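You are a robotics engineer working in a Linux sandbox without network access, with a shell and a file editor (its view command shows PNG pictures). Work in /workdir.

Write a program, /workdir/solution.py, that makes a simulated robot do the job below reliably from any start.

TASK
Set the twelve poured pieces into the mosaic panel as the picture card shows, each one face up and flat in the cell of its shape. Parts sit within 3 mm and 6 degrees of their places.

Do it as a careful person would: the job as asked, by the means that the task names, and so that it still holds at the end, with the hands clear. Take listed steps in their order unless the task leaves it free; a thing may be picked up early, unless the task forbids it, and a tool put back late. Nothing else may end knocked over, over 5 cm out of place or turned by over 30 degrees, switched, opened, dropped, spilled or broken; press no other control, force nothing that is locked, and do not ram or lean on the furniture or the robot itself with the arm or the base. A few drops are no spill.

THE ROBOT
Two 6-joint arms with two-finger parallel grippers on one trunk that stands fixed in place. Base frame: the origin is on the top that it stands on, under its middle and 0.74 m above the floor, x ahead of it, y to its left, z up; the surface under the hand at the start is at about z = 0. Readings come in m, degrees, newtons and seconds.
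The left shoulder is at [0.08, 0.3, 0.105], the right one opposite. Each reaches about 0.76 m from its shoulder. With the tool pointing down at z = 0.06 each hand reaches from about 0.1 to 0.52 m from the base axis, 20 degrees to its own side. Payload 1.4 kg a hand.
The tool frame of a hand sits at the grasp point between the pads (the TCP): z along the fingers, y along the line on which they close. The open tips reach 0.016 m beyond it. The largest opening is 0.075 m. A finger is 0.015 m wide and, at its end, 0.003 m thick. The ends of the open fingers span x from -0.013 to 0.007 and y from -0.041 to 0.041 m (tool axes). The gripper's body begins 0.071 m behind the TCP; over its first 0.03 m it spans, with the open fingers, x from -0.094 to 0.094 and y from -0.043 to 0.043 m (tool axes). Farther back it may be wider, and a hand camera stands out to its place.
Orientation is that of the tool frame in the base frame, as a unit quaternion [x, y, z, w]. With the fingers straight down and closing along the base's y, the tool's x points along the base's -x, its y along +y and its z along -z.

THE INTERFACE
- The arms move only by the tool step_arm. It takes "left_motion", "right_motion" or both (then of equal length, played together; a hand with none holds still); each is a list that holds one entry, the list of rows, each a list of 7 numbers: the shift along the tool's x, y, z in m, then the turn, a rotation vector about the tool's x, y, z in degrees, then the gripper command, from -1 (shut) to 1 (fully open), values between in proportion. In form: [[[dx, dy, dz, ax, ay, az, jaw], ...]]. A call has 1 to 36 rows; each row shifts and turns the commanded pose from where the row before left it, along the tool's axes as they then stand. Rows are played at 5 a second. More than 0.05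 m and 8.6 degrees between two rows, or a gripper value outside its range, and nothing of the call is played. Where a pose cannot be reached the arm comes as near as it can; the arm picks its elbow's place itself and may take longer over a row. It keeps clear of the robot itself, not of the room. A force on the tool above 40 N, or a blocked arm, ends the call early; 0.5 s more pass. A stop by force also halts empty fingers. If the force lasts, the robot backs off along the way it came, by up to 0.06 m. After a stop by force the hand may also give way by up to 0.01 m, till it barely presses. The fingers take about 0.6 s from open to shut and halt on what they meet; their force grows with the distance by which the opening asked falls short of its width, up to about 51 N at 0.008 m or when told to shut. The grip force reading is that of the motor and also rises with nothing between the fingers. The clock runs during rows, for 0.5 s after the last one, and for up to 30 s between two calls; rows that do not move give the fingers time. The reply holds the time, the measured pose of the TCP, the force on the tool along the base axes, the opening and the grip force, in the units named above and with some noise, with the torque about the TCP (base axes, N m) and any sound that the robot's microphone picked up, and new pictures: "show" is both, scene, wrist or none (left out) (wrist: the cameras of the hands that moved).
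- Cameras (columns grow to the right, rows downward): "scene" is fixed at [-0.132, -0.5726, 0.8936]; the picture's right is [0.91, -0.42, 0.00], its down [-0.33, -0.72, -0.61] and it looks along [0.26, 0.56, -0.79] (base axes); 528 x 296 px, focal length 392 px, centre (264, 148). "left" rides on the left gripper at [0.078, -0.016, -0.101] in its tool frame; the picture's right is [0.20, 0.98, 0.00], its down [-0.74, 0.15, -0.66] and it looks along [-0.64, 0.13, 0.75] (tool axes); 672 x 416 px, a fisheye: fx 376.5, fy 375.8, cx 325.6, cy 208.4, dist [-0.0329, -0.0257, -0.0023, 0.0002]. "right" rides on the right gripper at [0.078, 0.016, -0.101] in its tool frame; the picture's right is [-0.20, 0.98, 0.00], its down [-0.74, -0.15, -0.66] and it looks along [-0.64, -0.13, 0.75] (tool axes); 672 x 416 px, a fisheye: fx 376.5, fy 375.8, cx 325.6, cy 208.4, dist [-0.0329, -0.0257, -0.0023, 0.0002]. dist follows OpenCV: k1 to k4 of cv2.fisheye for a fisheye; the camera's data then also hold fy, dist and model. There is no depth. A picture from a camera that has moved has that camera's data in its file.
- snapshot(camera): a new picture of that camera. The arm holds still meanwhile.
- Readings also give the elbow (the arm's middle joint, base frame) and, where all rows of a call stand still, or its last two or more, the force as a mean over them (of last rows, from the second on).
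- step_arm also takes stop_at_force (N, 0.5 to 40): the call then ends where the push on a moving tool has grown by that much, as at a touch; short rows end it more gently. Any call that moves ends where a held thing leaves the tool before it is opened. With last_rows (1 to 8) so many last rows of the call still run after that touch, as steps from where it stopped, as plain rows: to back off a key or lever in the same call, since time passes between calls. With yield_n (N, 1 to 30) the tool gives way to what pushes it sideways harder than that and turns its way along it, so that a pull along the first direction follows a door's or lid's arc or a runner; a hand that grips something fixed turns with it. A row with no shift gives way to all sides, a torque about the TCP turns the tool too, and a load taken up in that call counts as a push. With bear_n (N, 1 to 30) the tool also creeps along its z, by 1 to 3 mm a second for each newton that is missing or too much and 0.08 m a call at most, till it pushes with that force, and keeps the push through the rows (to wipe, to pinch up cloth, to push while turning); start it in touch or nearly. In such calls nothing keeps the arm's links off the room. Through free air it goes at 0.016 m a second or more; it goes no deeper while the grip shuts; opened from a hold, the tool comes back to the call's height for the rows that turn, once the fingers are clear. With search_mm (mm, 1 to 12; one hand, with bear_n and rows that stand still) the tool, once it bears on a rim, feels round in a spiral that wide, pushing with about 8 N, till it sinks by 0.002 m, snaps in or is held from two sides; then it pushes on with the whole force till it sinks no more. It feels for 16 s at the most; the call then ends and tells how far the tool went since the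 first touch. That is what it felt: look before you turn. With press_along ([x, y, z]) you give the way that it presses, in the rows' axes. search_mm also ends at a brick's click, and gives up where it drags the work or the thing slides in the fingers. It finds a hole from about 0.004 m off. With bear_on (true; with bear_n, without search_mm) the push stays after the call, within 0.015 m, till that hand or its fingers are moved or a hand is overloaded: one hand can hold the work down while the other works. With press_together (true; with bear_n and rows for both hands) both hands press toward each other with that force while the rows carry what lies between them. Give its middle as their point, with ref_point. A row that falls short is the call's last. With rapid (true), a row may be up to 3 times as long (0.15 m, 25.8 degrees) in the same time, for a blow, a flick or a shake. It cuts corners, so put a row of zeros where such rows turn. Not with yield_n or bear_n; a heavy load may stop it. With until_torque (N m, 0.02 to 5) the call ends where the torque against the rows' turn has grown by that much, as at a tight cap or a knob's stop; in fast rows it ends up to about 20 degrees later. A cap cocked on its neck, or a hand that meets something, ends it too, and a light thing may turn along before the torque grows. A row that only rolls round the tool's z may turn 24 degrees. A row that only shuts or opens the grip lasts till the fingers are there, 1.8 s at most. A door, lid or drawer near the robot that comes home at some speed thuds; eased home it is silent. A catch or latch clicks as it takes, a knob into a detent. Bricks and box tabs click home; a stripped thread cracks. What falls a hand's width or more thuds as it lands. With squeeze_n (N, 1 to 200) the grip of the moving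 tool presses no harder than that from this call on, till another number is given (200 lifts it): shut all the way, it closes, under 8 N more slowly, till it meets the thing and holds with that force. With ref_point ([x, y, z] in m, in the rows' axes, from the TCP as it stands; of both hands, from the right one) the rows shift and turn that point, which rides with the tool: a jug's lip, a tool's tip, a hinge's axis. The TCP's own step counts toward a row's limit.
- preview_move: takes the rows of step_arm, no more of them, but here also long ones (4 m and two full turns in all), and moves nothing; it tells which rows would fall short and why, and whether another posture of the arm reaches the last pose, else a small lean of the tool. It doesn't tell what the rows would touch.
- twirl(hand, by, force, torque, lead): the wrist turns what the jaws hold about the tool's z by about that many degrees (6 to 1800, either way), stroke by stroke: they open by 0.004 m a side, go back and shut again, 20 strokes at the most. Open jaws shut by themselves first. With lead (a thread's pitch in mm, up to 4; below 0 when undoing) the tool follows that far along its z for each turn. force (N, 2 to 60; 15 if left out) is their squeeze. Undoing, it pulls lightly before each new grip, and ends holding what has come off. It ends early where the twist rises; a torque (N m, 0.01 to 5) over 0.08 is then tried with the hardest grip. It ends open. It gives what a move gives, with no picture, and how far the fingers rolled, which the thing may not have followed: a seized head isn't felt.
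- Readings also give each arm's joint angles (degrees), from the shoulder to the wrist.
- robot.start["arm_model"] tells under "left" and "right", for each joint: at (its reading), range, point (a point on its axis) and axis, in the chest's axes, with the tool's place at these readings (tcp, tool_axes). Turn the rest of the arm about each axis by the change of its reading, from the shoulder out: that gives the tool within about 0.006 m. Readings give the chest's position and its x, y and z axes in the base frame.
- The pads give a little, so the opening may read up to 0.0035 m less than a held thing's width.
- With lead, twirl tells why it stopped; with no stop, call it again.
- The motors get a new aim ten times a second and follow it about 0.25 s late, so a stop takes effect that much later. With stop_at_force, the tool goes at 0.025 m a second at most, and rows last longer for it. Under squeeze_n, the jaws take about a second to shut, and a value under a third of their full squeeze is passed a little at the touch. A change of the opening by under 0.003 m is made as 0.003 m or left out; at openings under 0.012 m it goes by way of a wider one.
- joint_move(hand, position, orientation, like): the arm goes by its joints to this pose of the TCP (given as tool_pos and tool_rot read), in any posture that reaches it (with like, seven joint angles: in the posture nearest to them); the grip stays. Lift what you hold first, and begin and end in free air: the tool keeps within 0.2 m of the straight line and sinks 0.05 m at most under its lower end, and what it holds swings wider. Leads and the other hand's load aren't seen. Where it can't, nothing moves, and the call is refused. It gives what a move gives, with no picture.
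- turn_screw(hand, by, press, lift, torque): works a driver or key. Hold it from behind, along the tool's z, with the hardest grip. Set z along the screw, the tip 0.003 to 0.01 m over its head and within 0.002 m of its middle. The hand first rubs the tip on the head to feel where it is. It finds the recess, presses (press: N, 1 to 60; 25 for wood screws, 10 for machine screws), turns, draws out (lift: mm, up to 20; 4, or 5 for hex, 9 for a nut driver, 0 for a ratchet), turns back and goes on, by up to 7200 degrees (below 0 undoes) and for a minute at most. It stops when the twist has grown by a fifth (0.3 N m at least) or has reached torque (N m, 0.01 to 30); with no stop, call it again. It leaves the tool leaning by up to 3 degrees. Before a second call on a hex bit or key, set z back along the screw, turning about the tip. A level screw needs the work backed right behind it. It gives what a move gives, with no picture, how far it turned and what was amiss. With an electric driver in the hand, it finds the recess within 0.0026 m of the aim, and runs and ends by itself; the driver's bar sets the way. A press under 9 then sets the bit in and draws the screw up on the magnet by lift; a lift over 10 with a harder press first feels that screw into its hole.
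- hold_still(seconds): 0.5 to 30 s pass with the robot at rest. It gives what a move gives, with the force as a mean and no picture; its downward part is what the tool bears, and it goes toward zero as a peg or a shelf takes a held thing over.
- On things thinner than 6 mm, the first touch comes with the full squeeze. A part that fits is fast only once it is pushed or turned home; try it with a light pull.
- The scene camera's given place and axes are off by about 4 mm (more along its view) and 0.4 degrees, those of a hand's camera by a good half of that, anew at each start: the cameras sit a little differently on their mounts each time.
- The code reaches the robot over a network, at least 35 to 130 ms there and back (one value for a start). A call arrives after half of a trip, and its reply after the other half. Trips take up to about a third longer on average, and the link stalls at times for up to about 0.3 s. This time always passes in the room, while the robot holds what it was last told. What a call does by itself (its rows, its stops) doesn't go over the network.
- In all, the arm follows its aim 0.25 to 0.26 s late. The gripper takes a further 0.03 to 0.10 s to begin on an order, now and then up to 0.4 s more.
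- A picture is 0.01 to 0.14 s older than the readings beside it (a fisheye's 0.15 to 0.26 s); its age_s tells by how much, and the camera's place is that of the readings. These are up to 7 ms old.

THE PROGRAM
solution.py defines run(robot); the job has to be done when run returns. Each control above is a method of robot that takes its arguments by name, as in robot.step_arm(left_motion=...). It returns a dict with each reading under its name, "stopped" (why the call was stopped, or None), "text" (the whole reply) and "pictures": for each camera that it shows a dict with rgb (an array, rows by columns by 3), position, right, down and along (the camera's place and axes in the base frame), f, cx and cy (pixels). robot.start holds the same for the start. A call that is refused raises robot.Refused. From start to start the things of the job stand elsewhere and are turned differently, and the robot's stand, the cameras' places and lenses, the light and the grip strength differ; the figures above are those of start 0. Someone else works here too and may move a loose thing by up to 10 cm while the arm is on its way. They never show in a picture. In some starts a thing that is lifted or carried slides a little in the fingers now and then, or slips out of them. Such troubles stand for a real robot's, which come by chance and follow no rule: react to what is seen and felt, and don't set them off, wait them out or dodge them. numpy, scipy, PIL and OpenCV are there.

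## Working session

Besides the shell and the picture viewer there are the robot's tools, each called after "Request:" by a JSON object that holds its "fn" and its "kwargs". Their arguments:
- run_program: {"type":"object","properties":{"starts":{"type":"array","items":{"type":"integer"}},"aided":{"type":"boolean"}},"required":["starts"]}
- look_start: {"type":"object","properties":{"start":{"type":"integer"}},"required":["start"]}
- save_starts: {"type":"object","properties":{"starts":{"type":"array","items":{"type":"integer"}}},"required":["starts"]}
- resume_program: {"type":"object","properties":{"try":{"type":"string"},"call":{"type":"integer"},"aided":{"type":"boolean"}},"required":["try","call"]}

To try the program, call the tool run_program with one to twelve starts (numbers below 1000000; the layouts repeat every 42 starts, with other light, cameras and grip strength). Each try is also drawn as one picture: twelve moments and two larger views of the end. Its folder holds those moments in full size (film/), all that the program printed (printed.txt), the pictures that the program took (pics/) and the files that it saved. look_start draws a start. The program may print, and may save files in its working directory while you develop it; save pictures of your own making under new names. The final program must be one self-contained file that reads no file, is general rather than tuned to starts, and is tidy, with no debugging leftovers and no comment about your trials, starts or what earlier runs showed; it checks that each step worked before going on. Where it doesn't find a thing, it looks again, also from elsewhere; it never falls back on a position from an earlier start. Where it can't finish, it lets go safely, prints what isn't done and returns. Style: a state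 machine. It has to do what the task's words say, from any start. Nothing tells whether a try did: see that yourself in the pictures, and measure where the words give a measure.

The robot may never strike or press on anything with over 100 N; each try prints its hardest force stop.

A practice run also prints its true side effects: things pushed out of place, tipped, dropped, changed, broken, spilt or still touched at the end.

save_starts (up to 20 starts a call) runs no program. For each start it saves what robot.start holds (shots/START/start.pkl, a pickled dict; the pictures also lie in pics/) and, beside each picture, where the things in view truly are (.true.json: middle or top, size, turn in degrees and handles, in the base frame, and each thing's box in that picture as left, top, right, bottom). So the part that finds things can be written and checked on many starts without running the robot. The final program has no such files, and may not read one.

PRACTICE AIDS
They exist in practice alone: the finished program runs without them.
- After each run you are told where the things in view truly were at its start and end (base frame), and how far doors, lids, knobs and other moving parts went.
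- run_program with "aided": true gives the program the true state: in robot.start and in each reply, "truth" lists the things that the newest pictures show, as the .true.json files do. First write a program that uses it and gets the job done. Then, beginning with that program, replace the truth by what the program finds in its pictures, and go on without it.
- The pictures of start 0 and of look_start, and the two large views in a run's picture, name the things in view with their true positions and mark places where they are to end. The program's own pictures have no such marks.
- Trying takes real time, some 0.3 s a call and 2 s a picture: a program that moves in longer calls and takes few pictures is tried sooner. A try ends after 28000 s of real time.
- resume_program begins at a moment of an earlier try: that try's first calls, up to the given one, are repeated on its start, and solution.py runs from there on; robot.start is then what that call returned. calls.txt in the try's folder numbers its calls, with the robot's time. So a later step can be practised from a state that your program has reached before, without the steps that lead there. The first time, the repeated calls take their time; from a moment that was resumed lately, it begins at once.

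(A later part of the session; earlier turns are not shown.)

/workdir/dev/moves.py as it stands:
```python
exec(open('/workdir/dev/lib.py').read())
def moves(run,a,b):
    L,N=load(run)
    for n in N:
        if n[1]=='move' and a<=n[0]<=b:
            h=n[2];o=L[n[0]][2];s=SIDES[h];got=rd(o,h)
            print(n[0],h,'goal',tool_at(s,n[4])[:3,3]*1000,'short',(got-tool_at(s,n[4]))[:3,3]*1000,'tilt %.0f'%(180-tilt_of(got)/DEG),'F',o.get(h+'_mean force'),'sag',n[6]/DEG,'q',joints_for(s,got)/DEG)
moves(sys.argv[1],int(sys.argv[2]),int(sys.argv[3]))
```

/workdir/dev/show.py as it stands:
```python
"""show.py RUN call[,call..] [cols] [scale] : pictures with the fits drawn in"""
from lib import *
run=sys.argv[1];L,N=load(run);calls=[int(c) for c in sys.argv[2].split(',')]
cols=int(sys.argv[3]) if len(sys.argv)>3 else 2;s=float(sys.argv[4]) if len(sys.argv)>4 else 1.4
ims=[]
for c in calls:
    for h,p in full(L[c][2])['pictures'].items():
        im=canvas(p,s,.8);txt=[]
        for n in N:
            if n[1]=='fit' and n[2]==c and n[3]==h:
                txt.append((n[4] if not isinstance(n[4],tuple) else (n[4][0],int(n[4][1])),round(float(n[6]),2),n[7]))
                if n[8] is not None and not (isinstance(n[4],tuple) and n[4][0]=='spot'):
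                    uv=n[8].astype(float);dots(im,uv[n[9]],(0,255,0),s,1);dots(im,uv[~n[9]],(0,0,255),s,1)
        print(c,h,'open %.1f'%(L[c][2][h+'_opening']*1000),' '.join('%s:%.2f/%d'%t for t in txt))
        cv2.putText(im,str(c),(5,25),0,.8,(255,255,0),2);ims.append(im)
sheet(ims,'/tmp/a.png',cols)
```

Request:
{"fn": "run_program", "kwargs": {"starts": [100,101,102,103,104,105,106,107,108,109,110,111], "aided": true}}

```text
start 100: the program ran to its end; ended at 398 s after 155 calls; force stops 0; side effects: none; picture: runs/020_start100/film.png
truly, at the start (base frame, m): mosaic panel middle [0.331, 0.207, 0.011], turned -87.0 degrees; poured mosaic piece middle [0.232, 0.427, 0.008], turned 125.0 degrees; poured mosaic piece middle [0.5, 0.499, 0.008], turned -12.0 degrees; poured mosaic piece middle [0.337, -0.002, 0.008], turned -89.0 degrees; poured mosaic piece middle [0.23, 0.52, 0.008], turned 178.0 degrees; poured mosaic piece middle [0.101, 0.084, 0.008], turned 141.0 degrees; poured mosaic piece middle [0.181, 0.168, 0.008], turned 99.0 degrees; poured mosaic piece middle [0.389, 0.379, 0.008], turned -76.0 degrees; poured mosaic piece middle [0.147, 0.433, 0.008], turned -84.0 degrees; poured mosaic piece middle [0.446, -0.084, 0.008], turned -45.0 degrees; poured mosaic piece middle [0.127, -0.004, 0.008], turned -26.0 degrees; poured mosaic piece middle [0.374, 0.529, 0.008], turned -113.0 degrees; poured mosaic piece middle [0.469, 0.117, 0.008], turned -94.0 degrees; grooved mold wall middle [0.38, -0.295, 0.02], turned -180.0 degrees; grooved mold wall middle [0.38, -0.22, 0.02], turned -180.0 degrees; round mold core middle [0.47, -0.44, 0.009], turned -90.0 degrees
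truly, at the end (base frame, m): mosaic panel middle [0.331, 0.207, 0.011], turned -87.0 degrees; poured mosaic piece middle [0.278, 0.28, 0.022], turned -87.0 degrees; poured mosaic piece middle [0.285, 0.235, 0.022], turned -88.0 degrees; poured mosaic piece middle [0.279, 0.185, 0.022], turned -87.0 degrees; poured mosaic piece middle [0.289, 0.133, 0.022], turned -87.0 degrees; poured mosaic piece middle [0.33, 0.279, 0.022], turned -87.0 degrees; poured mosaic piece middle [0.335, 0.225, 0.022], turned -88.0 degrees; poured mosaic piece middle [0.323, 0.179, 0.022], turned -87.0 degrees; poured mosaic piece middle [0.345, 0.134, 0.022], turned -87.0 degrees; poured mosaic piece middle [0.378, 0.288, 0.022], turned -88.0 degrees; poured mosaic piece middle [0.378, 0.242, 0.022], turned -87.0 degrees; poured mosaic piece middle [0.377, 0.187, 0.022], turned -87.0 degrees; poured mosaic piece middle [0.387, 0.14, 0.022], turned -87.0 degrees; mold base plate middle [0.34, -0.52, 0.038], turned -90.0 degrees; grooved mold wall middle [0.38, -0.295, 0.02], turned -180.0 degrees; grooved mold wall middle [0.38, -0.22, 0.02], turned -180.0 degrees
All twelve pieces are set.
{'begin': 1, 'survey': 1, 'choose': 16, 'reach': 13, 'grip': 13, 'carry': 12, 'insert': 12, 'inspect': 13, 'check': 2, 'search': 1, 'finish': 1} cpu 31 MB 240
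[]

start 101: the program ran to its end; ended at 460 s after 181 calls; force stops 0; side effects: none; picture: runs/020_start101/film.png
truly, at the start (base frame, m): mosaic panel middle [0.398, 0.13, 0.011], turned 172.0 degrees; poured mosaic piece middle [0.373, -0.03, 0.008], turned 177.0 degrees; poured mosaic piece middle [0.454, 0.465, 0.008], turned -8.0 degrees; poured mosaic piece middle [0.505, -0.169, 0.008], turned 77.0 degrees; poured mosaic piece middle [0.405, 0.319, 0.008], turned -50.0 degrees; poured mosaic piece middle [0.078, -0.086, 0.008], turned -99.0 degrees; poured mosaic piece middle [0.158, 0.117, 0.008], turned -78.0 degrees; poured mosaic piece middle [0.317, 0.285, 0.008], turned -1.0 degrees; poured mosaic piece middle [0.511, 0.363, 0.008], turned 167.0 degrees; poured mosaic piece middle [0.371, -0.289, 0.008], turned 153.0 degrees; poured mosaic piece middle [0.23, -0.1, 0.008], turned -25.0 degrees; poured mosaic piece middle [0.219, 0.336, 0.008], turned -164.0 degrees; poured mosaic piece middle [0.236, -0.224, 0.008], turned 3.0 degrees; grooved mold wall middle [0.38, -0.42, 0.02], turned -180.0 degrees; grooved mold wall middle [0.38, -0.495, 0.02], turned -180.0 degrees; paint bottle middle [0.64, 0.41, 0.093], turned -100.0 degrees
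truly, at the end (base frame, m): mosaic panel middle [0.398, 0.13, 0.011], turned 172.0 degrees; poured mosaic piece middle [0.478, 0.168, 0.022], turned 172.0 degrees; poured mosaic piece middle [0.435, 0.17, 0.022], turned 171.0 degrees; poured mosaic piece middle [0.386, 0.185, 0.022], turned 171.0 degrees; poured mosaic piece middle [0.333, 0.185, 0.022], turned 171.0 degrees; poured mosaic piece middle [0.469, 0.117, 0.022], turned 171.0 degrees; poured mosaic piece middle [0.415, 0.122, 0.022], turned 171.0 degrees; poured mosaic piece middle [0.372, 0.143, 0.022], turned 171.0 degrees; poured mosaic piece middle [0.323, 0.131, 0.022], turned 172.0 degrees; poured mosaic piece middle [0.469, 0.069, 0.022], turned 171.0 degrees; poured mosaic piece middle [0.424, 0.078, 0.022], turned 172.0 degrees; poured mosaic piece middle [0.369, 0.089, 0.022], turned 171.0 degrees; poured mosaic piece middle [0.322, 0.089, 0.022], turned 172.0 degrees; grooved mold wall middle [0.38, -0.42, 0.02], turned -180.0 degrees; grooved mold wall middle [0.38, -0.495, 0.02], turned -180.0 degrees; mold base plate middle [0.34, -0.72, 0.038], turned -90.0 degrees
All twelve pieces are set.
{'begin': 1, 'survey': 1, 'choose': 17, 'reach': 16, 'grip': 15, 'carry': 12, 'insert': 12, 'inspect': 14, 'recover': 1, 'check': 1, 'finish': 1} cpu 34 MB 240
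['89   interrupted: stopped in row 7 (left hand): the held thing left th']

start 102: the program ran to its end; ended at 444 s after 163 calls; force stops 0; side effects: none; picture: runs/020_start102/film.png
truly, at the start (base frame, m): mosaic panel middle [0.35, 0.09, 0.011], turned -90.0 degrees; poured mosaic piece middle [0.185, 0.058, 0.008], turned 56.0 degrees; poured mosaic piece middle [0.367, 0.27, 0.008], turned 123.0 degrees; poured mosaic piece middle [0.371, -0.271, 0.008], turned 160.0 degrees; poured mosaic piece middle [0.331, 0.363, 0.008], turned -96.0 degrees; poured mosaic piece middle [0.423, -0.105, 0.008], turned -128.0 degrees; poured mosaic piece middle [0.068, 0.131, 0.008], turned 44.0 degrees; poured mosaic piece middle [0.456, 0.375, 0.008], turned -125.0 degrees; poured mosaic piece middle [0.489, 0.112, 0.008], turned 161.0 degrees; poured mosaic piece middle [0.257, -0.146, 0.008], turned 86.0 degrees; poured mosaic piece middle [0.522, -0.245, 0.008], turned 140.0 degrees; poured mosaic piece middle [0.415, 0.479, 0.008], turned 166.0 degrees; poured mosaic piece middle [0.181, -0.202, 0.008], turned -99.0 degrees; grooved mold wall middle [0.38, -0.37, 0.02], turned -180.0 degrees; grooved mold wall middle [0.38, -0.445, 0.02], turned -180.0 degrees; paint bottle middle [0.64, 0.46, 0.093], turned -100.0 degrees
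truly, at the end (base frame, m): mosaic panel middle [0.35, 0.09, 0.011], turned -90.0 degrees; poured mosaic piece middle [0.3, 0.165, 0.022], turned -90.0 degrees; poured mosaic piece middle [0.305, 0.12, 0.022], turned -91.0 degrees; poured mosaic piece middle [0.297, 0.071, 0.022], turned -90.0 degrees; poured mosaic piece middle [0.305, 0.018, 0.022], turned -90.0 degrees; poured mosaic piece middle [0.353, 0.162, 0.022], turned -90.0 degrees; poured mosaic piece middle [0.356, 0.108, 0.022], turned -90.0 degrees; poured mosaic piece middle [0.341, 0.062, 0.022], turned -90.0 degrees; poured mosaic piece middle [0.361, 0.016, 0.022], turned -90.0 degrees; poured mosaic piece middle [0.4, 0.169, 0.022], turned -90.0 degrees; poured mosaic piece middle [0.398, 0.123, 0.022], turned -90.0 degrees; poured mosaic piece middle [0.396, 0.069, 0.022], turned -90.0 degrees; poured mosaic piece middle [0.403, 0.021, 0.022], turned -90.0 degrees; grooved mold wall middle [0.38, -0.445, 0.02], turned -180.0 degrees; grooved mold wall middle [0.38, -0.37, 0.02], turned -180.0 degrees; mold base plate middle [0.34, -0.67, 0.038], turned -90.0 degrees
All twelve pieces are set.
{'begin': 1, 'survey': 1, 'choose': 18, 'search': 1, 'reach': 15, 'grip': 15, 'carry': 12, 'insert': 12, 'inspect': 15, 'check': 1, 'finish': 1} cpu 36 MB 240
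[]

start 103: the program ran to its end; ended at 413 s after 162 calls; force stops 0; side effects: none; picture: runs/020_start103/film.png
truly, at the start (base frame, m): mosaic panel middle [0.337, -0.065, 0.011], turned -89.0 degrees; poured mosaic piece middle [0.162, -0.183, 0.008], turned 11.0 degrees; poured mosaic piece middle [0.369, 0.204, 0.008], turned -68.0 degrees; poured mosaic piece middle [0.628, -0.365, 0.008], turned 152.0 degrees; poured mosaic piece middle [0.14, 0.143, 0.008], turned 137.0 degrees; poured mosaic piece middle [0.299, -0.233, 0.008], turned -84.0 degrees; poured mosaic piece middle [0.37, 0.111, 0.008], turned -122.0 degrees; poured mosaic piece middle [0.395, 0.364, 0.008], turned -14.0 degrees; poured mosaic piece middle [0.243, 0.229, 0.008], turned -16.0 degrees; poured mosaic piece middle [0.382, -0.306, 0.008], turned 178.0 degrees; poured mosaic piece middle [0.151, -0.02, 0.008], turned -146.0 degrees; poured mosaic piece middle [0.472, -0.106, 0.008], turned 86.0 degrees; poured mosaic piece middle [0.458, -0.262, 0.008], turned 99.0 degrees; grooved mold wall middle [0.38, -0.52, 0.02], turned -180.0 degrees; paint bottle middle [0.64, 0.31, 0.093], turned -100.0 degrees; paint bottle middle [0.67, 0.39, 0.093], turned -80.0 degrees
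truly, at the end (base frame, m): mosaic panel middle [0.337, -0.065, 0.011], turned -89.0 degrees; poured mosaic piece middle [0.287, 0.01, 0.022], turned -89.0 degrees; poured mosaic piece middle [0.291, -0.035, 0.022], turned -89.0 degrees; poured mosaic piece middle [0.284, -0.086, 0.022], turned -88.0 degrees; poured mosaic piece middle [0.294, -0.138, 0.022], turned -89.0 degrees; poured mosaic piece middle [0.338, 0.007, 0.022], turned -90.0 degrees; poured mosaic piece middle [0.342, -0.046, 0.022], turned -88.0 degrees; poured mosaic piece middle [0.328, -0.092, 0.022], turned -89.0 degrees; poured mosaic piece middle [0.35, -0.138, 0.022], turned -89.0 degrees; poured mosaic piece middle [0.386, 0.015, 0.022], turned -89.0 degrees; poured mosaic piece middle [0.385, -0.031, 0.022], turned -89.0 degrees; poured mosaic piece middle [0.383, -0.086, 0.022], turned -88.0 degrees; poured mosaic piece middle [0.391, -0.133, 0.022], turned -88.0 degrees; grooved mold wall middle [0.38, -0.52, 0.02], turned -180.0 degrees; grooved mold wall middle [0.38, -0.595, 0.02], turned -180.0 degrees; paint bottle middle [0.64, 0.31, 0.093], turned -100.0 degrees
All twelve pieces are set.
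{'begin': 1, 'survey': 1, 'choose': 17, 'reach': 15, 'search': 1, 'grip': 13, 'carry': 12, 'insert': 12, 'inspect': 13, 'check': 1, 'finish': 1} cpu 35 MB 240
[]

start 104: the program ran to its end; ended at 492 s after 186 calls; force stops 0; side effects: none; picture: runs/020_start104/film.png
truly, at the start (base frame, m): mosaic panel middle [0.365, 0.071, 0.011], turned 87.0 degrees; poured mosaic piece middle [0.182, 0.094, 0.008], turned -84.0 degrees; poured mosaic piece middle [0.483, 0.5, 0.008], turned -120.0 degrees; poured mosaic piece middle [0.415, -0.1, 0.008], turned 155.0 degrees; poured mosaic piece middle [0.313, 0.274, 0.008], turned -17.0 degrees; poured mosaic piece middle [0.596, -0.123, 0.008], turned -115.0 degrees; poured mosaic piece middle [0.445, 0.273, 0.008], turned -101.0 degrees; poured mosaic piece middle [0.247, 0.428, 0.008], turned 157.0 degrees; poured mosaic piece middle [0.189, 0.272, 0.008], turned -71.0 degrees; poured mosaic piece middle [0.3, -0.107, 0.008], turned -32.0 degrees; poured mosaic piece middle [0.193, -0.18, 0.008], turned -44.0 degrees; poured mosaic piece middle [0.413, 0.378, 0.008], turned 161.0 degrees; poured mosaic piece middle [0.461, -0.246, 0.008], turned -153.0 degrees; grooved mold wall middle [0.38, -0.32, 0.02], turned -180.0 degrees; grooved mold wall middle [0.38, -0.395, 0.02], turned -180.0 degrees; picture card middle [0.613, 0.176, 0.133], turned -91.0 degrees
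truly, at the end (base frame, m): mosaic panel middle [0.365, 0.071, 0.011], turned 87.0 degrees; poured mosaic piece middle [0.409, -0.006, 0.022], turned 87.0 degrees; poured mosaic piece middle [0.407, 0.038, 0.022], turned 86.0 degrees; poured mosaic piece middle [0.419, 0.088, 0.022], turned 86.0 degrees; poured mosaic piece middle [0.414, 0.139, 0.022], turned 87.0 degrees; poured mosaic piece middle [0.357, -0.001, 0.022], turned 86.0 degrees; poured mosaic piece middle [0.359, 0.054, 0.022], turned 86.0 degrees; poured mosaic piece middle [0.376, 0.098, 0.022], turned 86.0 degrees; poured mosaic piece middle [0.358, 0.146, 0.022], turned 87.0 degrees; poured mosaic piece middle [0.309, -0.004, 0.022], turned 87.0 degrees; poured mosaic piece middle [0.314, 0.041, 0.022], turned 87.0 degrees; poured mosaic piece middle [0.321, 0.096, 0.022], turned 87.0 degrees; poured mosaic piece middle [0.316, 0.143, 0.022], turned 86.0 degrees; grooved mold wall middle [0.38, -0.395, 0.02], turned -180.0 degrees; grooved mold wall middle [0.38, -0.32, 0.02], turned -180.0 degrees; mold base plate middle [0.34, -0.62, 0.038], turned -90.0 degrees
All twelve pieces are set.
{'begin': 1, 'survey': 1, 'choose': 16, 'reach': 15, 'grip': 15, 'carry': 12, 'insert': 12, 'inspect': 15, 'check': 1, 'finish': 1} cpu 38 MB 240
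[]

start 105: the program ran to its end; ended at 394 s after 164 calls; force stops 0; side effects: none; picture: runs/020_start105/film.png
truly, at the start (base frame, m): mosaic panel middle [0.339, 0.013, 0.011], turned -88.0 degrees; poured mosaic piece middle [0.305, -0.217, 0.008], turned 76.0 degrees; poured mosaic piece middle [0.447, 0.338, 0.008], turned -146.0 degrees; poured mosaic piece middle [0.166, -0.117, 0.008], turned -43.0 degrees; poured mosaic piece middle [0.173, 0.078, 0.008], turned 48.0 degrees; poured mosaic piece middle [0.222, -0.235, 0.008], turned 4.0 degrees; poured mosaic piece middle [0.243, 0.283, 0.008], turned -153.0 degrees; poured mosaic piece middle [0.371, 0.212, 0.008], turned -166.0 degrees; poured mosaic piece middle [0.188, 0.177, 0.008], turned -63.0 degrees; poured mosaic piece middle [0.436, -0.324, 0.008], turned 12.0 degrees; poured mosaic piece middle [0.304, -0.303, 0.008], turned -140.0 degrees; poured mosaic piece middle [0.323, 0.427, 0.008], turned -17.0 degrees; poured mosaic piece middle [0.433, -0.165, 0.008], turned -44.0 degrees; grooved mold wall middle [0.38, -0.42, 0.02], turned -180.0 degrees; grooved mold wall middle [0.38, -0.495, 0.02], turned -180.0 degrees; paint bottle middle [0.64, 0.41, 0.093], turned -100.0 degrees
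truly, at the end (base frame, m): mosaic panel middle [0.339, 0.013, 0.011], turned -88.0 degrees; poured mosaic piece middle [0.287, 0.087, 0.022], turned -88.0 degrees; poured mosaic piece middle [0.293, 0.042, 0.022], turned -88.0 degrees; poured mosaic piece middle [0.288, -0.009, 0.022], turned -88.0 degrees; poured mosaic piece middle [0.297, -0.06, 0.022], turned -89.0 degrees; poured mosaic piece middle [0.34, 0.086, 0.022], turned -88.0 degrees; poured mosaic piece middle [0.344, 0.031, 0.022], turned -87.0 degrees; poured mosaic piece middle [0.331, -0.015, 0.022], turned -88.0 degrees; poured mosaic piece middle [0.352, -0.061, 0.022], turned -88.0 degrees; poured mosaic piece middle [0.386, 0.094, 0.022], turned -88.0 degrees; poured mosaic piece middle [0.386, 0.048, 0.022], turned -87.0 degrees; poured mosaic piece middle [0.385, -0.007, 0.022], turned -88.0 degrees; poured mosaic piece middle [0.394, -0.055, 0.022], turned -89.0 degrees; grooved mold wall middle [0.38, -0.42, 0.02], turned -180.0 degrees; grooved mold wall middle [0.38, -0.495, 0.02], turned -180.0 degrees; mold base plate middle [0.34, -0.72, 0.038], turned -90.0 degrees
All twelve pieces are set.
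{'begin': 1, 'survey': 1, 'choose': 15, 'reach': 14, 'grip': 14, 'carry': 13, 'insert': 12, 'inspect': 13, 'recover': 1, 'check': 1, 'finish': 1} cpu 34 MB 240
['85   interrupted: stopped in row 4 (left hand): the held thing left th']

start 106: the program ran to its end; ended at 357 s after 142 calls; force stops 0; side effects: none; picture: runs/020_start106/film.png
truly, at the start (base frame, m): mosaic panel middle [0.387, 0.04, 0.011], turned 94.0 degrees; poured mosaic piece middle [0.195, 0.005, 0.008], turned -165.0 degrees; poured mosaic piece middle [0.589, 0.306, 0.008], turned -40.0 degrees; poured mosaic piece middle [0.209, -0.106, 0.008], turned 5.0 degrees; poured mosaic piece middle [0.438, 0.381, 0.008], turned 166.0 degrees; poured mosaic piece middle [0.187, -0.185, 0.008], turned 33.0 degrees; poured mosaic piece middle [0.153, 0.183, 0.008], turned 178.0 degrees; poured mosaic piece middle [0.416, 0.212, 0.008], turned -175.0 degrees; poured mosaic piece middle [0.095, 0.012, 0.008], turned -91.0 degrees; poured mosaic piece middle [0.352, -0.253, 0.008], turned 177.0 degrees; poured mosaic piece middle [0.517, -0.26, 0.008], turned -94.0 degrees; poured mosaic piece middle [0.2, 0.341, 0.008], turned 66.0 degrees; poured mosaic piece middle [0.389, -0.147, 0.008], turned -154.0 degrees; grooved mold wall middle [0.38, -0.42, 0.02], turned -180.0 degrees; grooved mold wall middle [0.38, -0.495, 0.02], turned -180.0 degrees; paint bottle middle [0.64, 0.41, 0.093], turned -100.0 degrees
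truly, at the end (base frame, m): mosaic panel middle [0.387, 0.04, 0.011], turned 94.0 degrees; poured mosaic piece middle [0.441, -0.031, 0.022], turned 94.0 degrees; poured mosaic piece middle [0.434, 0.014, 0.022], turned 94.0 degrees; poured mosaic piece middle [0.438, 0.064, 0.022], turned 95.0 degrees; poured mosaic piece middle [0.426, 0.115, 0.022], turned 94.0 degrees; poured mosaic piece middle [0.39, -0.031, 0.022], turned 94.0 degrees; poured mosaic piece middle [0.383, 0.022, 0.022], turned 95.0 degrees; poured mosaic piece middle [0.393, 0.07, 0.022], turned 95.0 degrees; poured mosaic piece middle [0.37, 0.113, 0.022], turned 94.0 degrees; poured mosaic piece middle [0.343, -0.043, 0.022], turned 94.0 degrees; poured mosaic piece middle [0.341, 0.005, 0.022], turned 94.0 degrees; poured mosaic piece middle [0.34, 0.059, 0.022], turned 94.0 degrees; poured mosaic piece middle [0.33, 0.105, 0.022], turned 94.0 degrees; grooved mold wall middle [0.38, -0.42, 0.02], turned -180.0 degrees; grooved mold wall middle [0.38, -0.495, 0.02], turned -180.0 degrees; mold base plate middle [0.34, -0.72, 0.038], turned -90.0 degrees
All twelve pieces are set.
{'begin': 1, 'survey': 1, 'choose': 15, 'reach': 13, 'grip': 13, 'carry': 12, 'insert': 12, 'inspect': 13, 'check': 1, 'finish': 1} cpu 35 MB 240
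[]

start 107: the program ran to its end; ended at 404 s after 163 calls; force stops 0; side effects: none; picture: runs/020_start107/film.png
truly, at the start (base frame, m): mosaic panel middle [0.304, 0.064, 0.011], turned -89.0 degrees; poured mosaic piece middle [0.14, -0.234, 0.008], turned 27.0 degrees; poured mosaic piece middle [0.161, 0.352, 0.008], turned -42.0 degrees; poured mosaic piece middle [0.221, -0.16, 0.008], turned -124.0 degrees; poured mosaic piece middle [0.138, -0.01, 0.008], turned -174.0 degrees; poured mosaic piece middle [0.394, -0.156, 0.008], turned 79.0 degrees; poured mosaic piece middle [0.312, 0.314, 0.008], turned -146.0 degrees; poured mosaic piece middle [0.411, 0.233, 0.008], turned 160.0 degrees; poured mosaic piece middle [0.168, 0.246, 0.008], turned -174.0 degrees; poured mosaic piece middle [0.304, -0.126, 0.008], turned -82.0 degrees; poured mosaic piece middle [0.441, 0.006, 0.008], turned -12.0 degrees; poured mosaic piece middle [0.398, 0.417, 0.008], turned -100.0 degrees; poured mosaic piece middle [0.418, -0.273, 0.008], turned -20.0 degrees; grooved mold wall middle [0.33, -0.42, 0.02], turned -180.0 degrees; paint bottle middle [0.59, 0.41, 0.093], turned -100.0 degrees; grooved mold wall middle [0.33, -0.495, 0.02], turned -180.0 degrees
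truly, at the end (base frame, m): mosaic panel middle [0.304, 0.064, 0.011], turned -89.0 degrees; poured mosaic piece middle [0.253, 0.138, 0.022], turned -88.0 degrees; poured mosaic piece middle [0.258, 0.093, 0.022], turned -89.0 degrees; poured mosaic piece middle [0.251, 0.043, 0.022], turned -89.0 degrees; poured mosaic piece middle [0.261, -0.009, 0.022], turned -89.0 degrees; poured mosaic piece middle [0.305, 0.137, 0.022], turned -89.0 degrees; poured mosaic piece middle [0.309, 0.082, 0.022], turned -89.0 degrees; poured mosaic piece middle [0.295, 0.035, 0.022], turned -89.0 degrees; poured mosaic piece middle [0.317, -0.01, 0.022], turned -89.0 degrees; poured mosaic piece middle [0.353, 0.144, 0.022], turned -89.0 degrees; poured mosaic piece middle [0.352, 0.098, 0.022], turned -88.0 degrees; poured mosaic piece middle [0.349, 0.043, 0.022], turned -89.0 degrees; poured mosaic piece middle [0.357, -0.004, 0.022], turned -89.0 degrees; grooved mold wall middle [0.33, -0.42, 0.02], turned -180.0 degrees; grooved mold wall middle [0.33, -0.495, 0.02], turned -180.0 degrees; round mold core middle [0.42, -0.64, 0.009], turned -90.0 degrees
All twelve pieces are set.
{'begin': 1, 'survey': 1, 'choose': 17, 'reach': 15, 'grip': 13, 'carry': 12, 'insert': 12, 'inspect': 13, 'check': 1, 'finish': 1} cpu 36 MB 239
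[]

start 108: the program ran to its end; ended at 452 s after 178 calls; force stops 0; side effects: none; picture: runs/020_start108/film.png
truly, at the start (base frame, m): mosaic panel middle [0.345, 0.152, 0.011], turned -90.0 degrees; poured mosaic piece middle [0.489, 0.192, 0.008], turned -144.0 degrees; poured mosaic piece middle [0.457, 0.36, 0.008], turned -130.0 degrees; poured mosaic piece middle [0.364, -0.074, 0.008], turned -112.0 degrees; poured mosaic piece middle [0.267, 0.507, 0.008], turned -130.0 degrees; poured mosaic piece middle [0.571, -0.131, 0.008], turned -22.0 degrees; poured mosaic piece middle [0.132, 0.168, 0.008], turned 31.0 degrees; poured mosaic piece middle [0.179, 0.334, 0.008], turned 167.0 degrees; poured mosaic piece middle [0.307, 0.391, 0.008], turned -81.0 degrees; poured mosaic piece middle [0.137, -0.047, 0.008], turned 44.0 degrees; poured mosaic piece middle [0.155, 0.051, 0.008], turned -141.0 degrees; poured mosaic piece middle [0.493, 0.545, 0.008], turned -101.0 degrees; poured mosaic piece middle [0.565, -0.232, 0.008], turned 85.0 degrees; grooved mold wall middle [0.38, -0.32, 0.02], turned -180.0 degrees; grooved mold wall middle [0.38, -0.395, 0.02], turned -180.0 degrees; round mold core middle [0.47, -0.54, 0.009], turned -90.0 degrees
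truly, at the end (base frame, m): mosaic panel middle [0.345, 0.152, 0.011], turned -90.0 degrees; poured mosaic piece middle [0.295, 0.227, 0.022], turned -90.0 degrees; poured mosaic piece middle [0.301, 0.183, 0.022], turned -90.0 degrees; poured mosaic piece middle [0.292, 0.133, 0.022], turned -89.0 degrees; poured mosaic piece middle [0.3, 0.081, 0.022], turned -90.0 degrees; poured mosaic piece middle [0.349, 0.225, 0.022], turned -90.0 degrees; poured mosaic piece middle [0.351, 0.17, 0.022], turned -90.0 degrees; poured mosaic piece middle [0.337, 0.124, 0.022], turned -90.0 degrees; poured mosaic piece middle [0.356, 0.079, 0.022], turned -90.0 degrees; poured mosaic piece middle [0.395, 0.231, 0.022], turned -89.0 degrees; poured mosaic piece middle [0.394, 0.186, 0.022], turned -89.0 degrees; poured mosaic piece middle [0.391, 0.13, 0.022], turned -90.0 degrees; poured mosaic piece middle [0.398, 0.083, 0.022], turned -90.0 degrees; grooved mold wall middle [0.38, -0.395, 0.02], turned -180.0 degrees; grooved mold wall middle [0.38, -0.32, 0.02], turned -180.0 degrees; mold base plate middle [0.34, -0.62, 0.038], turned -90.0 degrees
All twelve pieces are set.
{'begin': 1, 'survey': 1, 'choose': 21, 'reach': 18, 'grip': 17, 'carry': 12, 'insert': 12, 'inspect': 15, 'recover': 2, 'check': 2, 'search': 1, 'finish': 1} cpu 42 MB 239
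['86   interrupted: stopped in row 8 (left hand): the held thing left th', '109   interrupted: out of reach']

start 109: the program ran to its end; ended at 533 s after 200 calls; force stops 0; side effects: none; picture: runs/020_start109/film.png
truly, at the start (base frame, m): mosaic panel middle [0.362, 0.066, 0.011], turned -163.0 degrees; poured mosaic piece middle [0.284, -0.158, 0.008], turned 88.0 degrees; poured mosaic piece middle [0.521, 0.324, 0.008], turned -84.0 degrees; poured mosaic piece middle [0.584, -0.23, 0.008], turned -22.0 degrees; poured mosaic piece middle [0.13, 0.074, 0.008], turned 143.0 degrees; poured mosaic piece middle [0.192, -0.272, 0.008], turned -57.0 degrees; poured mosaic piece middle [0.378, 0.3, 0.008], turned 100.0 degrees; poured mosaic piece middle [0.161, 0.181, 0.008], turned -143.0 degrees; poured mosaic piece middle [0.288, 0.251, 0.008], turned 51.0 degrees; poured mosaic piece middle [0.414, -0.307, 0.008], turned -50.0 degrees; poured mosaic piece middle [0.177, -0.044, 0.008], turned -152.0 degrees; poured mosaic piece middle [0.378, 0.445, 0.008], turned 76.0 degrees; poured mosaic piece middle [0.098, -0.143, 0.008], turned -4.0 degrees; grooved mold wall middle [0.38, -0.42, 0.02], turned -180.0 degrees; grooved mold wall middle [0.38, -0.495, 0.02], turned -180.0 degrees; paint bottle middle [0.64, 0.41, 0.093], turned -100.0 degrees
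truly, at the end (base frame, m): mosaic panel middle [0.362, 0.066, 0.011], turned -163.0 degrees; poured mosaic piece middle [0.42, 0.135, 0.022], turned -164.0 degrees; poured mosaic piece middle [0.378, 0.118, 0.022], turned -163.0 degrees; poured mosaic piece middle [0.328, 0.11, 0.022], turned -163.0 degrees; poured mosaic piece middle [0.281, 0.088, 0.022], turned -163.0 degrees; poured mosaic piece middle [0.433, 0.084, 0.022], turned -163.0 degrees; poured mosaic piece middle [0.381, 0.065, 0.022], turned -163.0 degrees; poured mosaic piece middle [0.334, 0.067, 0.022], turned -163.0 degrees; poured mosaic piece middle [0.296, 0.035, 0.022], turned -163.0 degrees; poured mosaic piece middle [0.453, 0.041, 0.022], turned -163.0 degrees; poured mosaic piece middle [0.408, 0.03, 0.022], turned -163.0 degrees; poured mosaic piece middle [0.354, 0.016, 0.022], turned -164.0 degrees; poured mosaic piece middle [0.311, -0.005, 0.022], turned -163.0 degrees; grooved mold wall middle [0.38, -0.42, 0.02], turned -180.0 degrees; grooved mold wall middle [0.38, -0.495, 0.02], turned -180.0 degrees; mold base plate middle [0.34, -0.72, 0.038], turned -90.0 degrees
All twelve pieces are set.
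{'begin': 1, 'survey': 1, 'choose': 17, 'reach': 16, 'grip': 16, 'carry': 12, 'insert': 12, 'inspect': 16, 'check': 1, 'finish': 1} cpu 42 MB 240
[]

start 110: the program ran to its end; ended at 501 s after 205 calls; force stops 0; side effects: none; picture: runs/020_start110/film.png
truly, at the start (base frame, m): mosaic panel middle [0.371, -0.047, 0.011], turned -84.0 degrees; poured mosaic piece middle [0.244, -0.234, 0.008], turned 86.0 degrees; poured mosaic piece middle [0.468, 0.249, 0.008], turned -5.0 degrees; poured mosaic piece middle [0.375, -0.391, 0.008], turned -133.0 degrees; poured mosaic piece middle [0.373, 0.288, 0.008], turned 150.0 degrees; poured mosaic piece middle [0.226, -0.446, 0.008], turned -106.0 degrees; poured mosaic piece middle [0.143, 0.2, 0.008], turned -21.0 degrees; poured mosaic piece middle [0.465, 0.135, 0.008], turned -5.0 degrees; poured mosaic piece middle [0.356, 0.179, 0.008], turned 35.0 degrees; poured mosaic piece middle [0.439, -0.282, 0.008], turned -127.0 degrees; poured mosaic piece middle [0.183, 0.042, 0.008], turned -1.0 degrees; poured mosaic piece middle [0.106, -0.03, 0.008], turned -99.0 degrees; poured mosaic piece middle [0.263, -0.365, 0.008], turned -89.0 degrees; grooved mold wall middle [0.38, -0.52, 0.02], turned -180.0 degrees; paint bottle middle [0.64, 0.31, 0.093], turned -100.0 degrees; paint bottle middle [0.67, 0.39, 0.093], turned -80.0 degrees
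truly, at the end (base frame, m): mosaic panel middle [0.37, -0.048, 0.011], turned -84.0 degrees; poured mosaic piece middle [0.314, 0.022, 0.022], turned -84.0 degrees; poured mosaic piece middle [0.323, -0.022, 0.022], turned -85.0 degrees; poured mosaic piece middle [0.32, -0.073, 0.022], turned -84.0 degrees; poured mosaic piece middle [0.333, -0.124, 0.022], turned -85.0 degrees; poured mosaic piece middle [0.366, 0.024, 0.022], turned -84.0 degrees; poured mosaic piece middle [0.374, -0.029, 0.022], turned -84.0 degrees; poured mosaic piece middle [0.364, -0.076, 0.022], turned -85.0 degrees; poured mosaic piece middle [0.388, -0.119, 0.022], turned -84.0 degrees; poured mosaic piece middle [0.415, -0.011, 0.022], turned -84.0 degrees; poured mosaic piece middle [0.418, -0.064, 0.022], turned -84.0 degrees; poured mosaic piece middle [0.43, -0.111, 0.022], turned -84.0 degrees; grooved mold wall middle [0.38, -0.52, 0.02], turned -180.0 degrees; grooved mold wall middle [0.38, -0.595, 0.02], turned -180.0 degrees; paint bottle middle [0.64, 0.31, 0.093], turned -100.0 degrees
All twelve pieces are set.
{'begin': 1, 'survey': 1, 'choose': 20, 'reach': 18, 'grip': 16, 'carry': 13, 'insert': 13, 'inspect': 16, 'slide': 2, 'recover': 2, 'search': 1, 'check': 1, 'finish': 1} cpu 49 MB 239
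['126   interrupted: stopped in row 8 (right hand): the held thing left ', '139   interrupted: stopped in row 8 (right hand): the held thing left ']

start 111: the program ran to its end; ended at 419 s after 170 calls; force stops 0; side effects: none; picture: runs/020_start111/film.png
truly, at the start (base frame, m): mosaic panel middle [0.235, 0.052, 0.011], turned -89.0 degrees; poured mosaic piece middle [0.399, -0.304, 0.008], turned -89.0 degrees; poured mosaic piece middle [0.413, 0.249, 0.008], turned -9.0 degrees; poured mosaic piece middle [0.36, -0.192, 0.008], turned -17.0 degrees; poured mosaic piece middle [0.515, 0.336, 0.008], turned -129.0 degrees; poured mosaic piece middle [0.554, -0.274, 0.008], turned -174.0 degrees; poured mosaic piece middle [0.31, 0.347, 0.008], turned 30.0 degrees; poured mosaic piece middle [0.419, 0.115, 0.008], turned -151.0 degrees; poured mosaic piece middle [0.173, 0.238, 0.008], turned 121.0 degrees; poured mosaic piece middle [0.433, -0.11, 0.008], turned 37.0 degrees; poured mosaic piece middle [0.303, -0.105, 0.008], turned 175.0 degrees; poured mosaic piece middle [0.426, 0.014, 0.008], turned 67.0 degrees; poured mosaic piece middle [0.204, -0.151, 0.008], turned 68.0 degrees; grooved mold wall middle [0.38, -0.42, 0.02], turned -180.0 degrees; grooved mold wall middle [0.38, -0.495, 0.02], turned -180.0 degrees; paint bottle middle [0.64, 0.41, 0.093], turned -100.0 degrees
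truly, at the end (base frame, m): mosaic panel middle [0.235, 0.052, 0.011], turned -89.0 degrees; poured mosaic piece middle [0.184, 0.126, 0.022], turned -89.0 degrees; poured mosaic piece middle [0.189, 0.081, 0.022], turned -89.0 degrees; poured mosaic piece middle [0.182, 0.031, 0.022], turned -88.0 degrees; poured mosaic piece middle [0.192, -0.021, 0.022], turned -89.0 degrees; poured mosaic piece middle [0.237, 0.125, 0.022], turned -89.0 degrees; poured mosaic piece middle [0.241, 0.07, 0.022], turned -89.0 degrees; poured mosaic piece middle [0.226, 0.023, 0.022], turned -90.0 degrees; poured mosaic piece middle [0.247, -0.021, 0.022], turned -88.0 degrees; poured mosaic piece middle [0.285, 0.131, 0.022], turned -89.0 degrees; poured mosaic piece middle [0.284, 0.086, 0.022], turned -89.0 degrees; poured mosaic piece middle [0.282, 0.031, 0.022], turned -89.0 degrees; poured mosaic piece middle [0.288, -0.017, 0.022], turned -89.0 degrees; grooved mold wall middle [0.38, -0.42, 0.02], turned -180.0 degrees; grooved mold wall middle [0.38, -0.495, 0.02], turned -180.0 degrees; mold base plate middle [0.34, -0.72, 0.038], turned -90.0 degrees
All twelve pieces are set.
{'begin': 1, 'survey': 1, 'choose': 15, 'reach': 14, 'grip': 14, 'carry': 13, 'insert': 12, 'inspect': 12, 'recover': 2, 'check': 1, 'finish': 1} cpu 32 MB 239
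['52   interrupted: stopped in row 10 (left hand): the held thing left t', '144   interrupted: stopped in row 7 (left hand): the held thing left t']
```

```bash
cd /workdir/dev && python release.py ../runs/020_* | sed -n '1p;$p'; for r in 108 110 103 107; do echo == $r; python brief.py 020_start$r | grep -v "None.*: reach grip carry insert inspect$" | cut -c1-260; done; awk '($1>=104 && $1<=114)' ../runs/020_start108/said.txt | cut -c1-200; python moves.py 020_start108 105 112
```

```text
all 145 [0.38 0.04 0.14] [0.76 0.68 0.75] left [ 0.34 -0.08  0.2 ] right [ 0.69  0.31 -0.03]
askew after: [('020_start107', 121, 4, array([ 0.6,  0.4, -1.9])), ('020_start110', 107, 8, array([ 1.4,  1.6, -2.8]))]
== 108
 begin survey missing
  PANEL [0.345, 0.152, 0.011] -90.0
43 9 1 Grasp 1.1 None [T@43 155 51 8 y-141 t0]: reach
82 8 1 Grasp 2.6 None [T@82 137 -47 8 y44 t0]: reach grip !86( the held thing left the tool;) recover lost(8 [ 0.14 -0.05 0. ])
106 6 1 Grasp 7.4 None [T@106 179 334 8 y167 t0]: reach grip !109(out of reach) recover
112 4 -1 Grasp 8.7 [ 0.26 -0.04] [T@112 571 -131 8 y-22 t0]: reach grip lay_down inspect
131 6 1 Grasp 7.2 [0.28 0.34] [T@131 179 334 8 y167 t0]: reach grip lay_down inspect
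147 11 -1 Grasp 8.9 [ 0.32 -0.06] [T@147 565 -232 8 y85 t0]: reach grip lay_down inspect
155 11 1 Grasp 3.9 None [T@155 312 -55 8 y-158 t0]: reach grip carry insert inspect check@170 search@176 check@177 finish
== 110
 begin survey missing
  PANEL [0.371, -0.047, 0.011] -84.0
98 8 -1 Grasp 3.4 None [T@98 439 -282 8 y-127 t0]: reach grip carry insert inspect askew([-3.35 -0.37 4.15 0.45 11.25 2.61] True)
108 8 1 Touch 0.2 [0.41 0.03] [T@108 413 38 25 y-82 t12]: reach slide inspect askew([-4.4 -0.01 3.52 0.28 11.13 4.22] True)
114 8 1 Touch 0.2 [0.41 0.03] [T@114 412 39 25 y-80 t12]: reach slide inspect askew([-2.23 -0.3 3.44 0.9 10.78 3.87] True)
119 8 -1 Grasp 10.1 [ 0.2 -0.12] [T@119 412 37 25 y-80 t12]: reach grip !126( the held thing left the tool;) recover lost(8 [0.41 0.03 0. ]) search@129 g(0.50 r0 403,43,25 [0.96, 0.9, 0.95]) g(0.15 r2 404,30,41 [0.51, 0.0, 0.0])
133 8 -1 Grasp 7.7 [ 0.2 -0.12] [T@133 408 48 30 y-59 t40]: reach grip !139( the held thing left the tool;) recover lost(8 [0.41 0.04 0. ])
184 7 1 Grasp 4.5 [0.16 0.02] [T@184 356 179 8 y35 t0]: reach grip lay_down inspect
193 7 -1 Grasp 3.3 None [T@193 162 28 8 y2 t0]: reach grip carry insert inspect check@203 finish
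== 103
 begin survey missing
  PANEL [0.337, -0.065, 0.011] -89.0
18 1 1 Grasp 0.5 None [T@18 369 204 8 y-68 t0]: reach search@20
132 2 -1 Grasp 10.2 [ 0.42 -0.3 ] [T@132 628 -365 8 y152 t0]: reach
135 2 -1 Grasp 8.0 [ 0.42 -0.3 ] [T@135 628 -365 8 y152 t0]: reach grip lay_down inspect
146 2 -1 Grasp 0.5 None [T@146 431 -293 8 y-159 t0]: reach grip carry insert inspect check@156 finish
== 107
 begin survey missing
  PANEL [0.304, 0.064, 0.011] -89.0
98 11 -1 Grasp 3.8 None [T@98 418 -273 8 y-20 t0]: reach
114 4 -1 Grasp 2.2 None [T@114 394 -156 8 y79 t0]: reach grip carry insert inspect askew([ -2.18 -2.46 6.23 -0.09 -14.28 -0.1 ] True)
122 4 1 Touch 0.0 [0.3 0.14] [T@122 305 137 22 y-89 t0]: reach
136 0 -1 Grasp 11.4 [ 0.14 -0.08] [T@136 140 -234 8 y27 t0]:
138 0 -1 Grasp 14.2 [ 0.14 -0.08] [T@138 140 -234 8 y27 t0]: reach grip lay_down inspect
145 0 1 Grasp 2.8 None [T@145 147 -85 8 y-158 t0]: reach grip carry insert inspect check@159 finish
104   near [-0.39 -0.62  8.5  -0.16  0.17 -0.08] 0.7 8.6
105   near [ 0.13  0.14  8.82  0.01  0.08 -0.07] 0.2 8.9
105 inspect 10
106 choose 10
106   plan 6 1 Grasp cost 7.4 None
107 reach 6
108 grip 6
109   interrupted: out of reach
109 recover 6
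112 choose 6
112   plan 4 -1 Grasp cost 8.7 [ 0.26 -0.04]
114 reach 4
105 left goal [388.05 139.56  46.09] short [ 0.35  0.24 -0.39] tilt 20 F [-0.63, 0.38, -0.82] sag [-0.14 -0.35  0.05 -0.17  0.06 -0.13] q [ 28.26  17.93 101.18  48.78 105.52  45.3 ]
106 left goal [388.44 139.79  64.71] short [ 0.56 -0.99  2.29] tilt 20 F [-0.8, 0.28, -1.09] sag [-0.12 -0.41  0.07 -0.16  0.03 -0.12] q [ 28.33  16.67  97.92  52.82 105.45  45.19]
108 left goal [184.1  331.53  66.23] short [ 2.    0.27 -0.83] tilt 10 F [1.05, 0.86, 0.61] sag [-0.16 -0.23  0.12 -0.11  0.07 -0.06] q [-40.34 -21.02 137.78  71.08  83.12  59.05]
109 left goal [181.96 330.22  26.05] short [-1.56 -0.52 17.05] tilt 11 F None sag [-0.38  0.   -0.03  0.29  0.09 -0.44] q [-40.84 -19.49 142.32  66.27  83.46  58.59]
110 left goal [180.51 329.79  67.04] short [-0.41  0.01 -1.44] tilt 11 F [0.38, -0.45, -0.64] sag [-0.38  0.   -0.03  0.29  0.09 -0.44] q [-41.05 -21.22 138.1   72.23  83.38  58.37]
112 left goal [179.7 331.   66.1] short [-0.2 -0.2 -0. ] tilt 11 F [0.18, -0.5, 0.04] sag [-0.38  0.   -0.03  0.29  0.09 -0.44] q [-41.56 -21.32 138.03  72.32  83.36  57.86]
```

```bash
cd /workdir/dev && awk '($1>=98 && $1<=146)' ../runs/020_start110/said.txt | cut -c1-160; python show.py 020_start110 102,107,108,110,113,119,125,126,129 3 1
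```

```text
98 choose 10
98   plan 8 -1 Grasp cost 3.4 None
99 reach 8
100 grip 8
101   error [-1.73  0.63 -1.1  -0.1  -0.51  0.67] sunk -1.6
102   error [-0.28 -0.55  0.12  0.14 -0.38 -0.02] sunk 0.0
103   held [ 2.02  1.4  -1.    0.92 -2.08 -4.31]
103 carry 8
104 insert 8
105   near [-0.15 -1.12 18.55 -0.28 -0.37  0.07] 1.1 18.7
106   near [-0.08  0.68 10.47  0.12  0.   -0.03] 0.7 10.5
107   near [ 0.3   0.17  6.75  0.14 -0.    0.01] 0.3 6.8
107 inspect 8
108   askew [-3.35 -0.37  4.15  0.45 11.25  2.61] True
108 choose 8
108   plan 8 1 Touch cost 0.2 [0.41 0.03]
110 reach 8
111 slide 8
113 inspect 8
114   askew [-4.4  -0.01  3.52  0.28 11.13  4.22] True
114 choose 8
114   plan 8 1 Touch cost 0.2 [0.41 0.03]
115 reach 8
116 slide 8
118 inspect 8
119   askew [-2.23 -0.3   3.44  0.9  10.78  3.87] True
119 choose 8
119   plan 8 -1 Grasp cost 10.1 [ 0.2  -0.12]
121 reach 8
122 grip 8
123   error [-2.84 -0.84  1.11  3.73  1.96 -1.07] sunk -0.5
124   error [ 1.03 -0.11 -3.35 -3.7  -3.33  1.01] sunk -2.5
125   error [ 0.34  0.43  1.25 -3.45  1.12 -1.55] sunk 1.2
126   interrupted: stopped in row 8 (right hand): the held thing left the tool; the commanded pose is now the measured one
126 recover 8
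126   lost 8 [0.41 0.03 0.  ]
129 choose 8
129 search 8
133   guess 0.50 0 [403.14  42.72  25.22] [0.96, 0.9, 0.95]
133   guess 0.15 2 [404.19  29.51  41.44] [0.51, 0.0, 0.0]
133   guess 0.07 3 [399.23  54.59  30.34] [0.23, 0.67, 0.0]
133 choose 8
133   plan 8 -1 Grasp cost 7.7 [ 0.2  -0.12]
135 reach 8
136 grip 8
137   error [ 2.31  1.61 -0.52  2.66  3.46  1.7 ] sunk 1.5
138   error [-1.56  0.86  0.68  0.02  0.61 -0.09] sunk -0.5
139   interrupted: stopped in row 8 (right hand): the held thing left the tool; the commanded pose is now the measured one
139 recover 8
139   lost 8 [0.41 0.04 0.  ]
142 choose 8
142   plan 8 1 Grasp cost 3.9 None
144 reach 8
145 grip 8
146   error [ 1.82  0.5  -0.51  0.01 -0.   -0.36] sunk -0.2
102 right open 51.8 8:0.75/138
107 right open 34.8 held:0.61/84 12:0.91/478
108 right open 41.8 12:0.90/506 ('seat', 8):0.49/57 ('spot', 6):1.00/125 6:1.00/125 ('askew', 8):0.60/57 ('askew', 8):0.67/57 ('askew', 8):0.35/57 ('askew', 8):0.58/57 ('askew', 8):1.00/57
119 left open 0.0 12:0.89/784 13:0.97/273 ('seat', 8):0.45/58 ('askew', 8):1.00/57 ('askew', 8):1.00/57 ('askew', 8):0.76/58 ('askew', 8):1.00/57 ('askew', 8):1.00/57
125 right open 73.6 ('askew', 8):0.79/56 ('askew', 8):0.75/53 ('askew', 8):0.36/56 ('askew', 8):0.64/56 ('askew', 8):0.77/56
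126 right open 0.0 
129 right open 75.1 12:0.64/195 13:0.92/166 ('seat', 8):0.09/56 ('spot', 7):1.00/130 ('spot', 3):0.94/156 3:0.94/156 6:0.70/165 7:1.00/130
```

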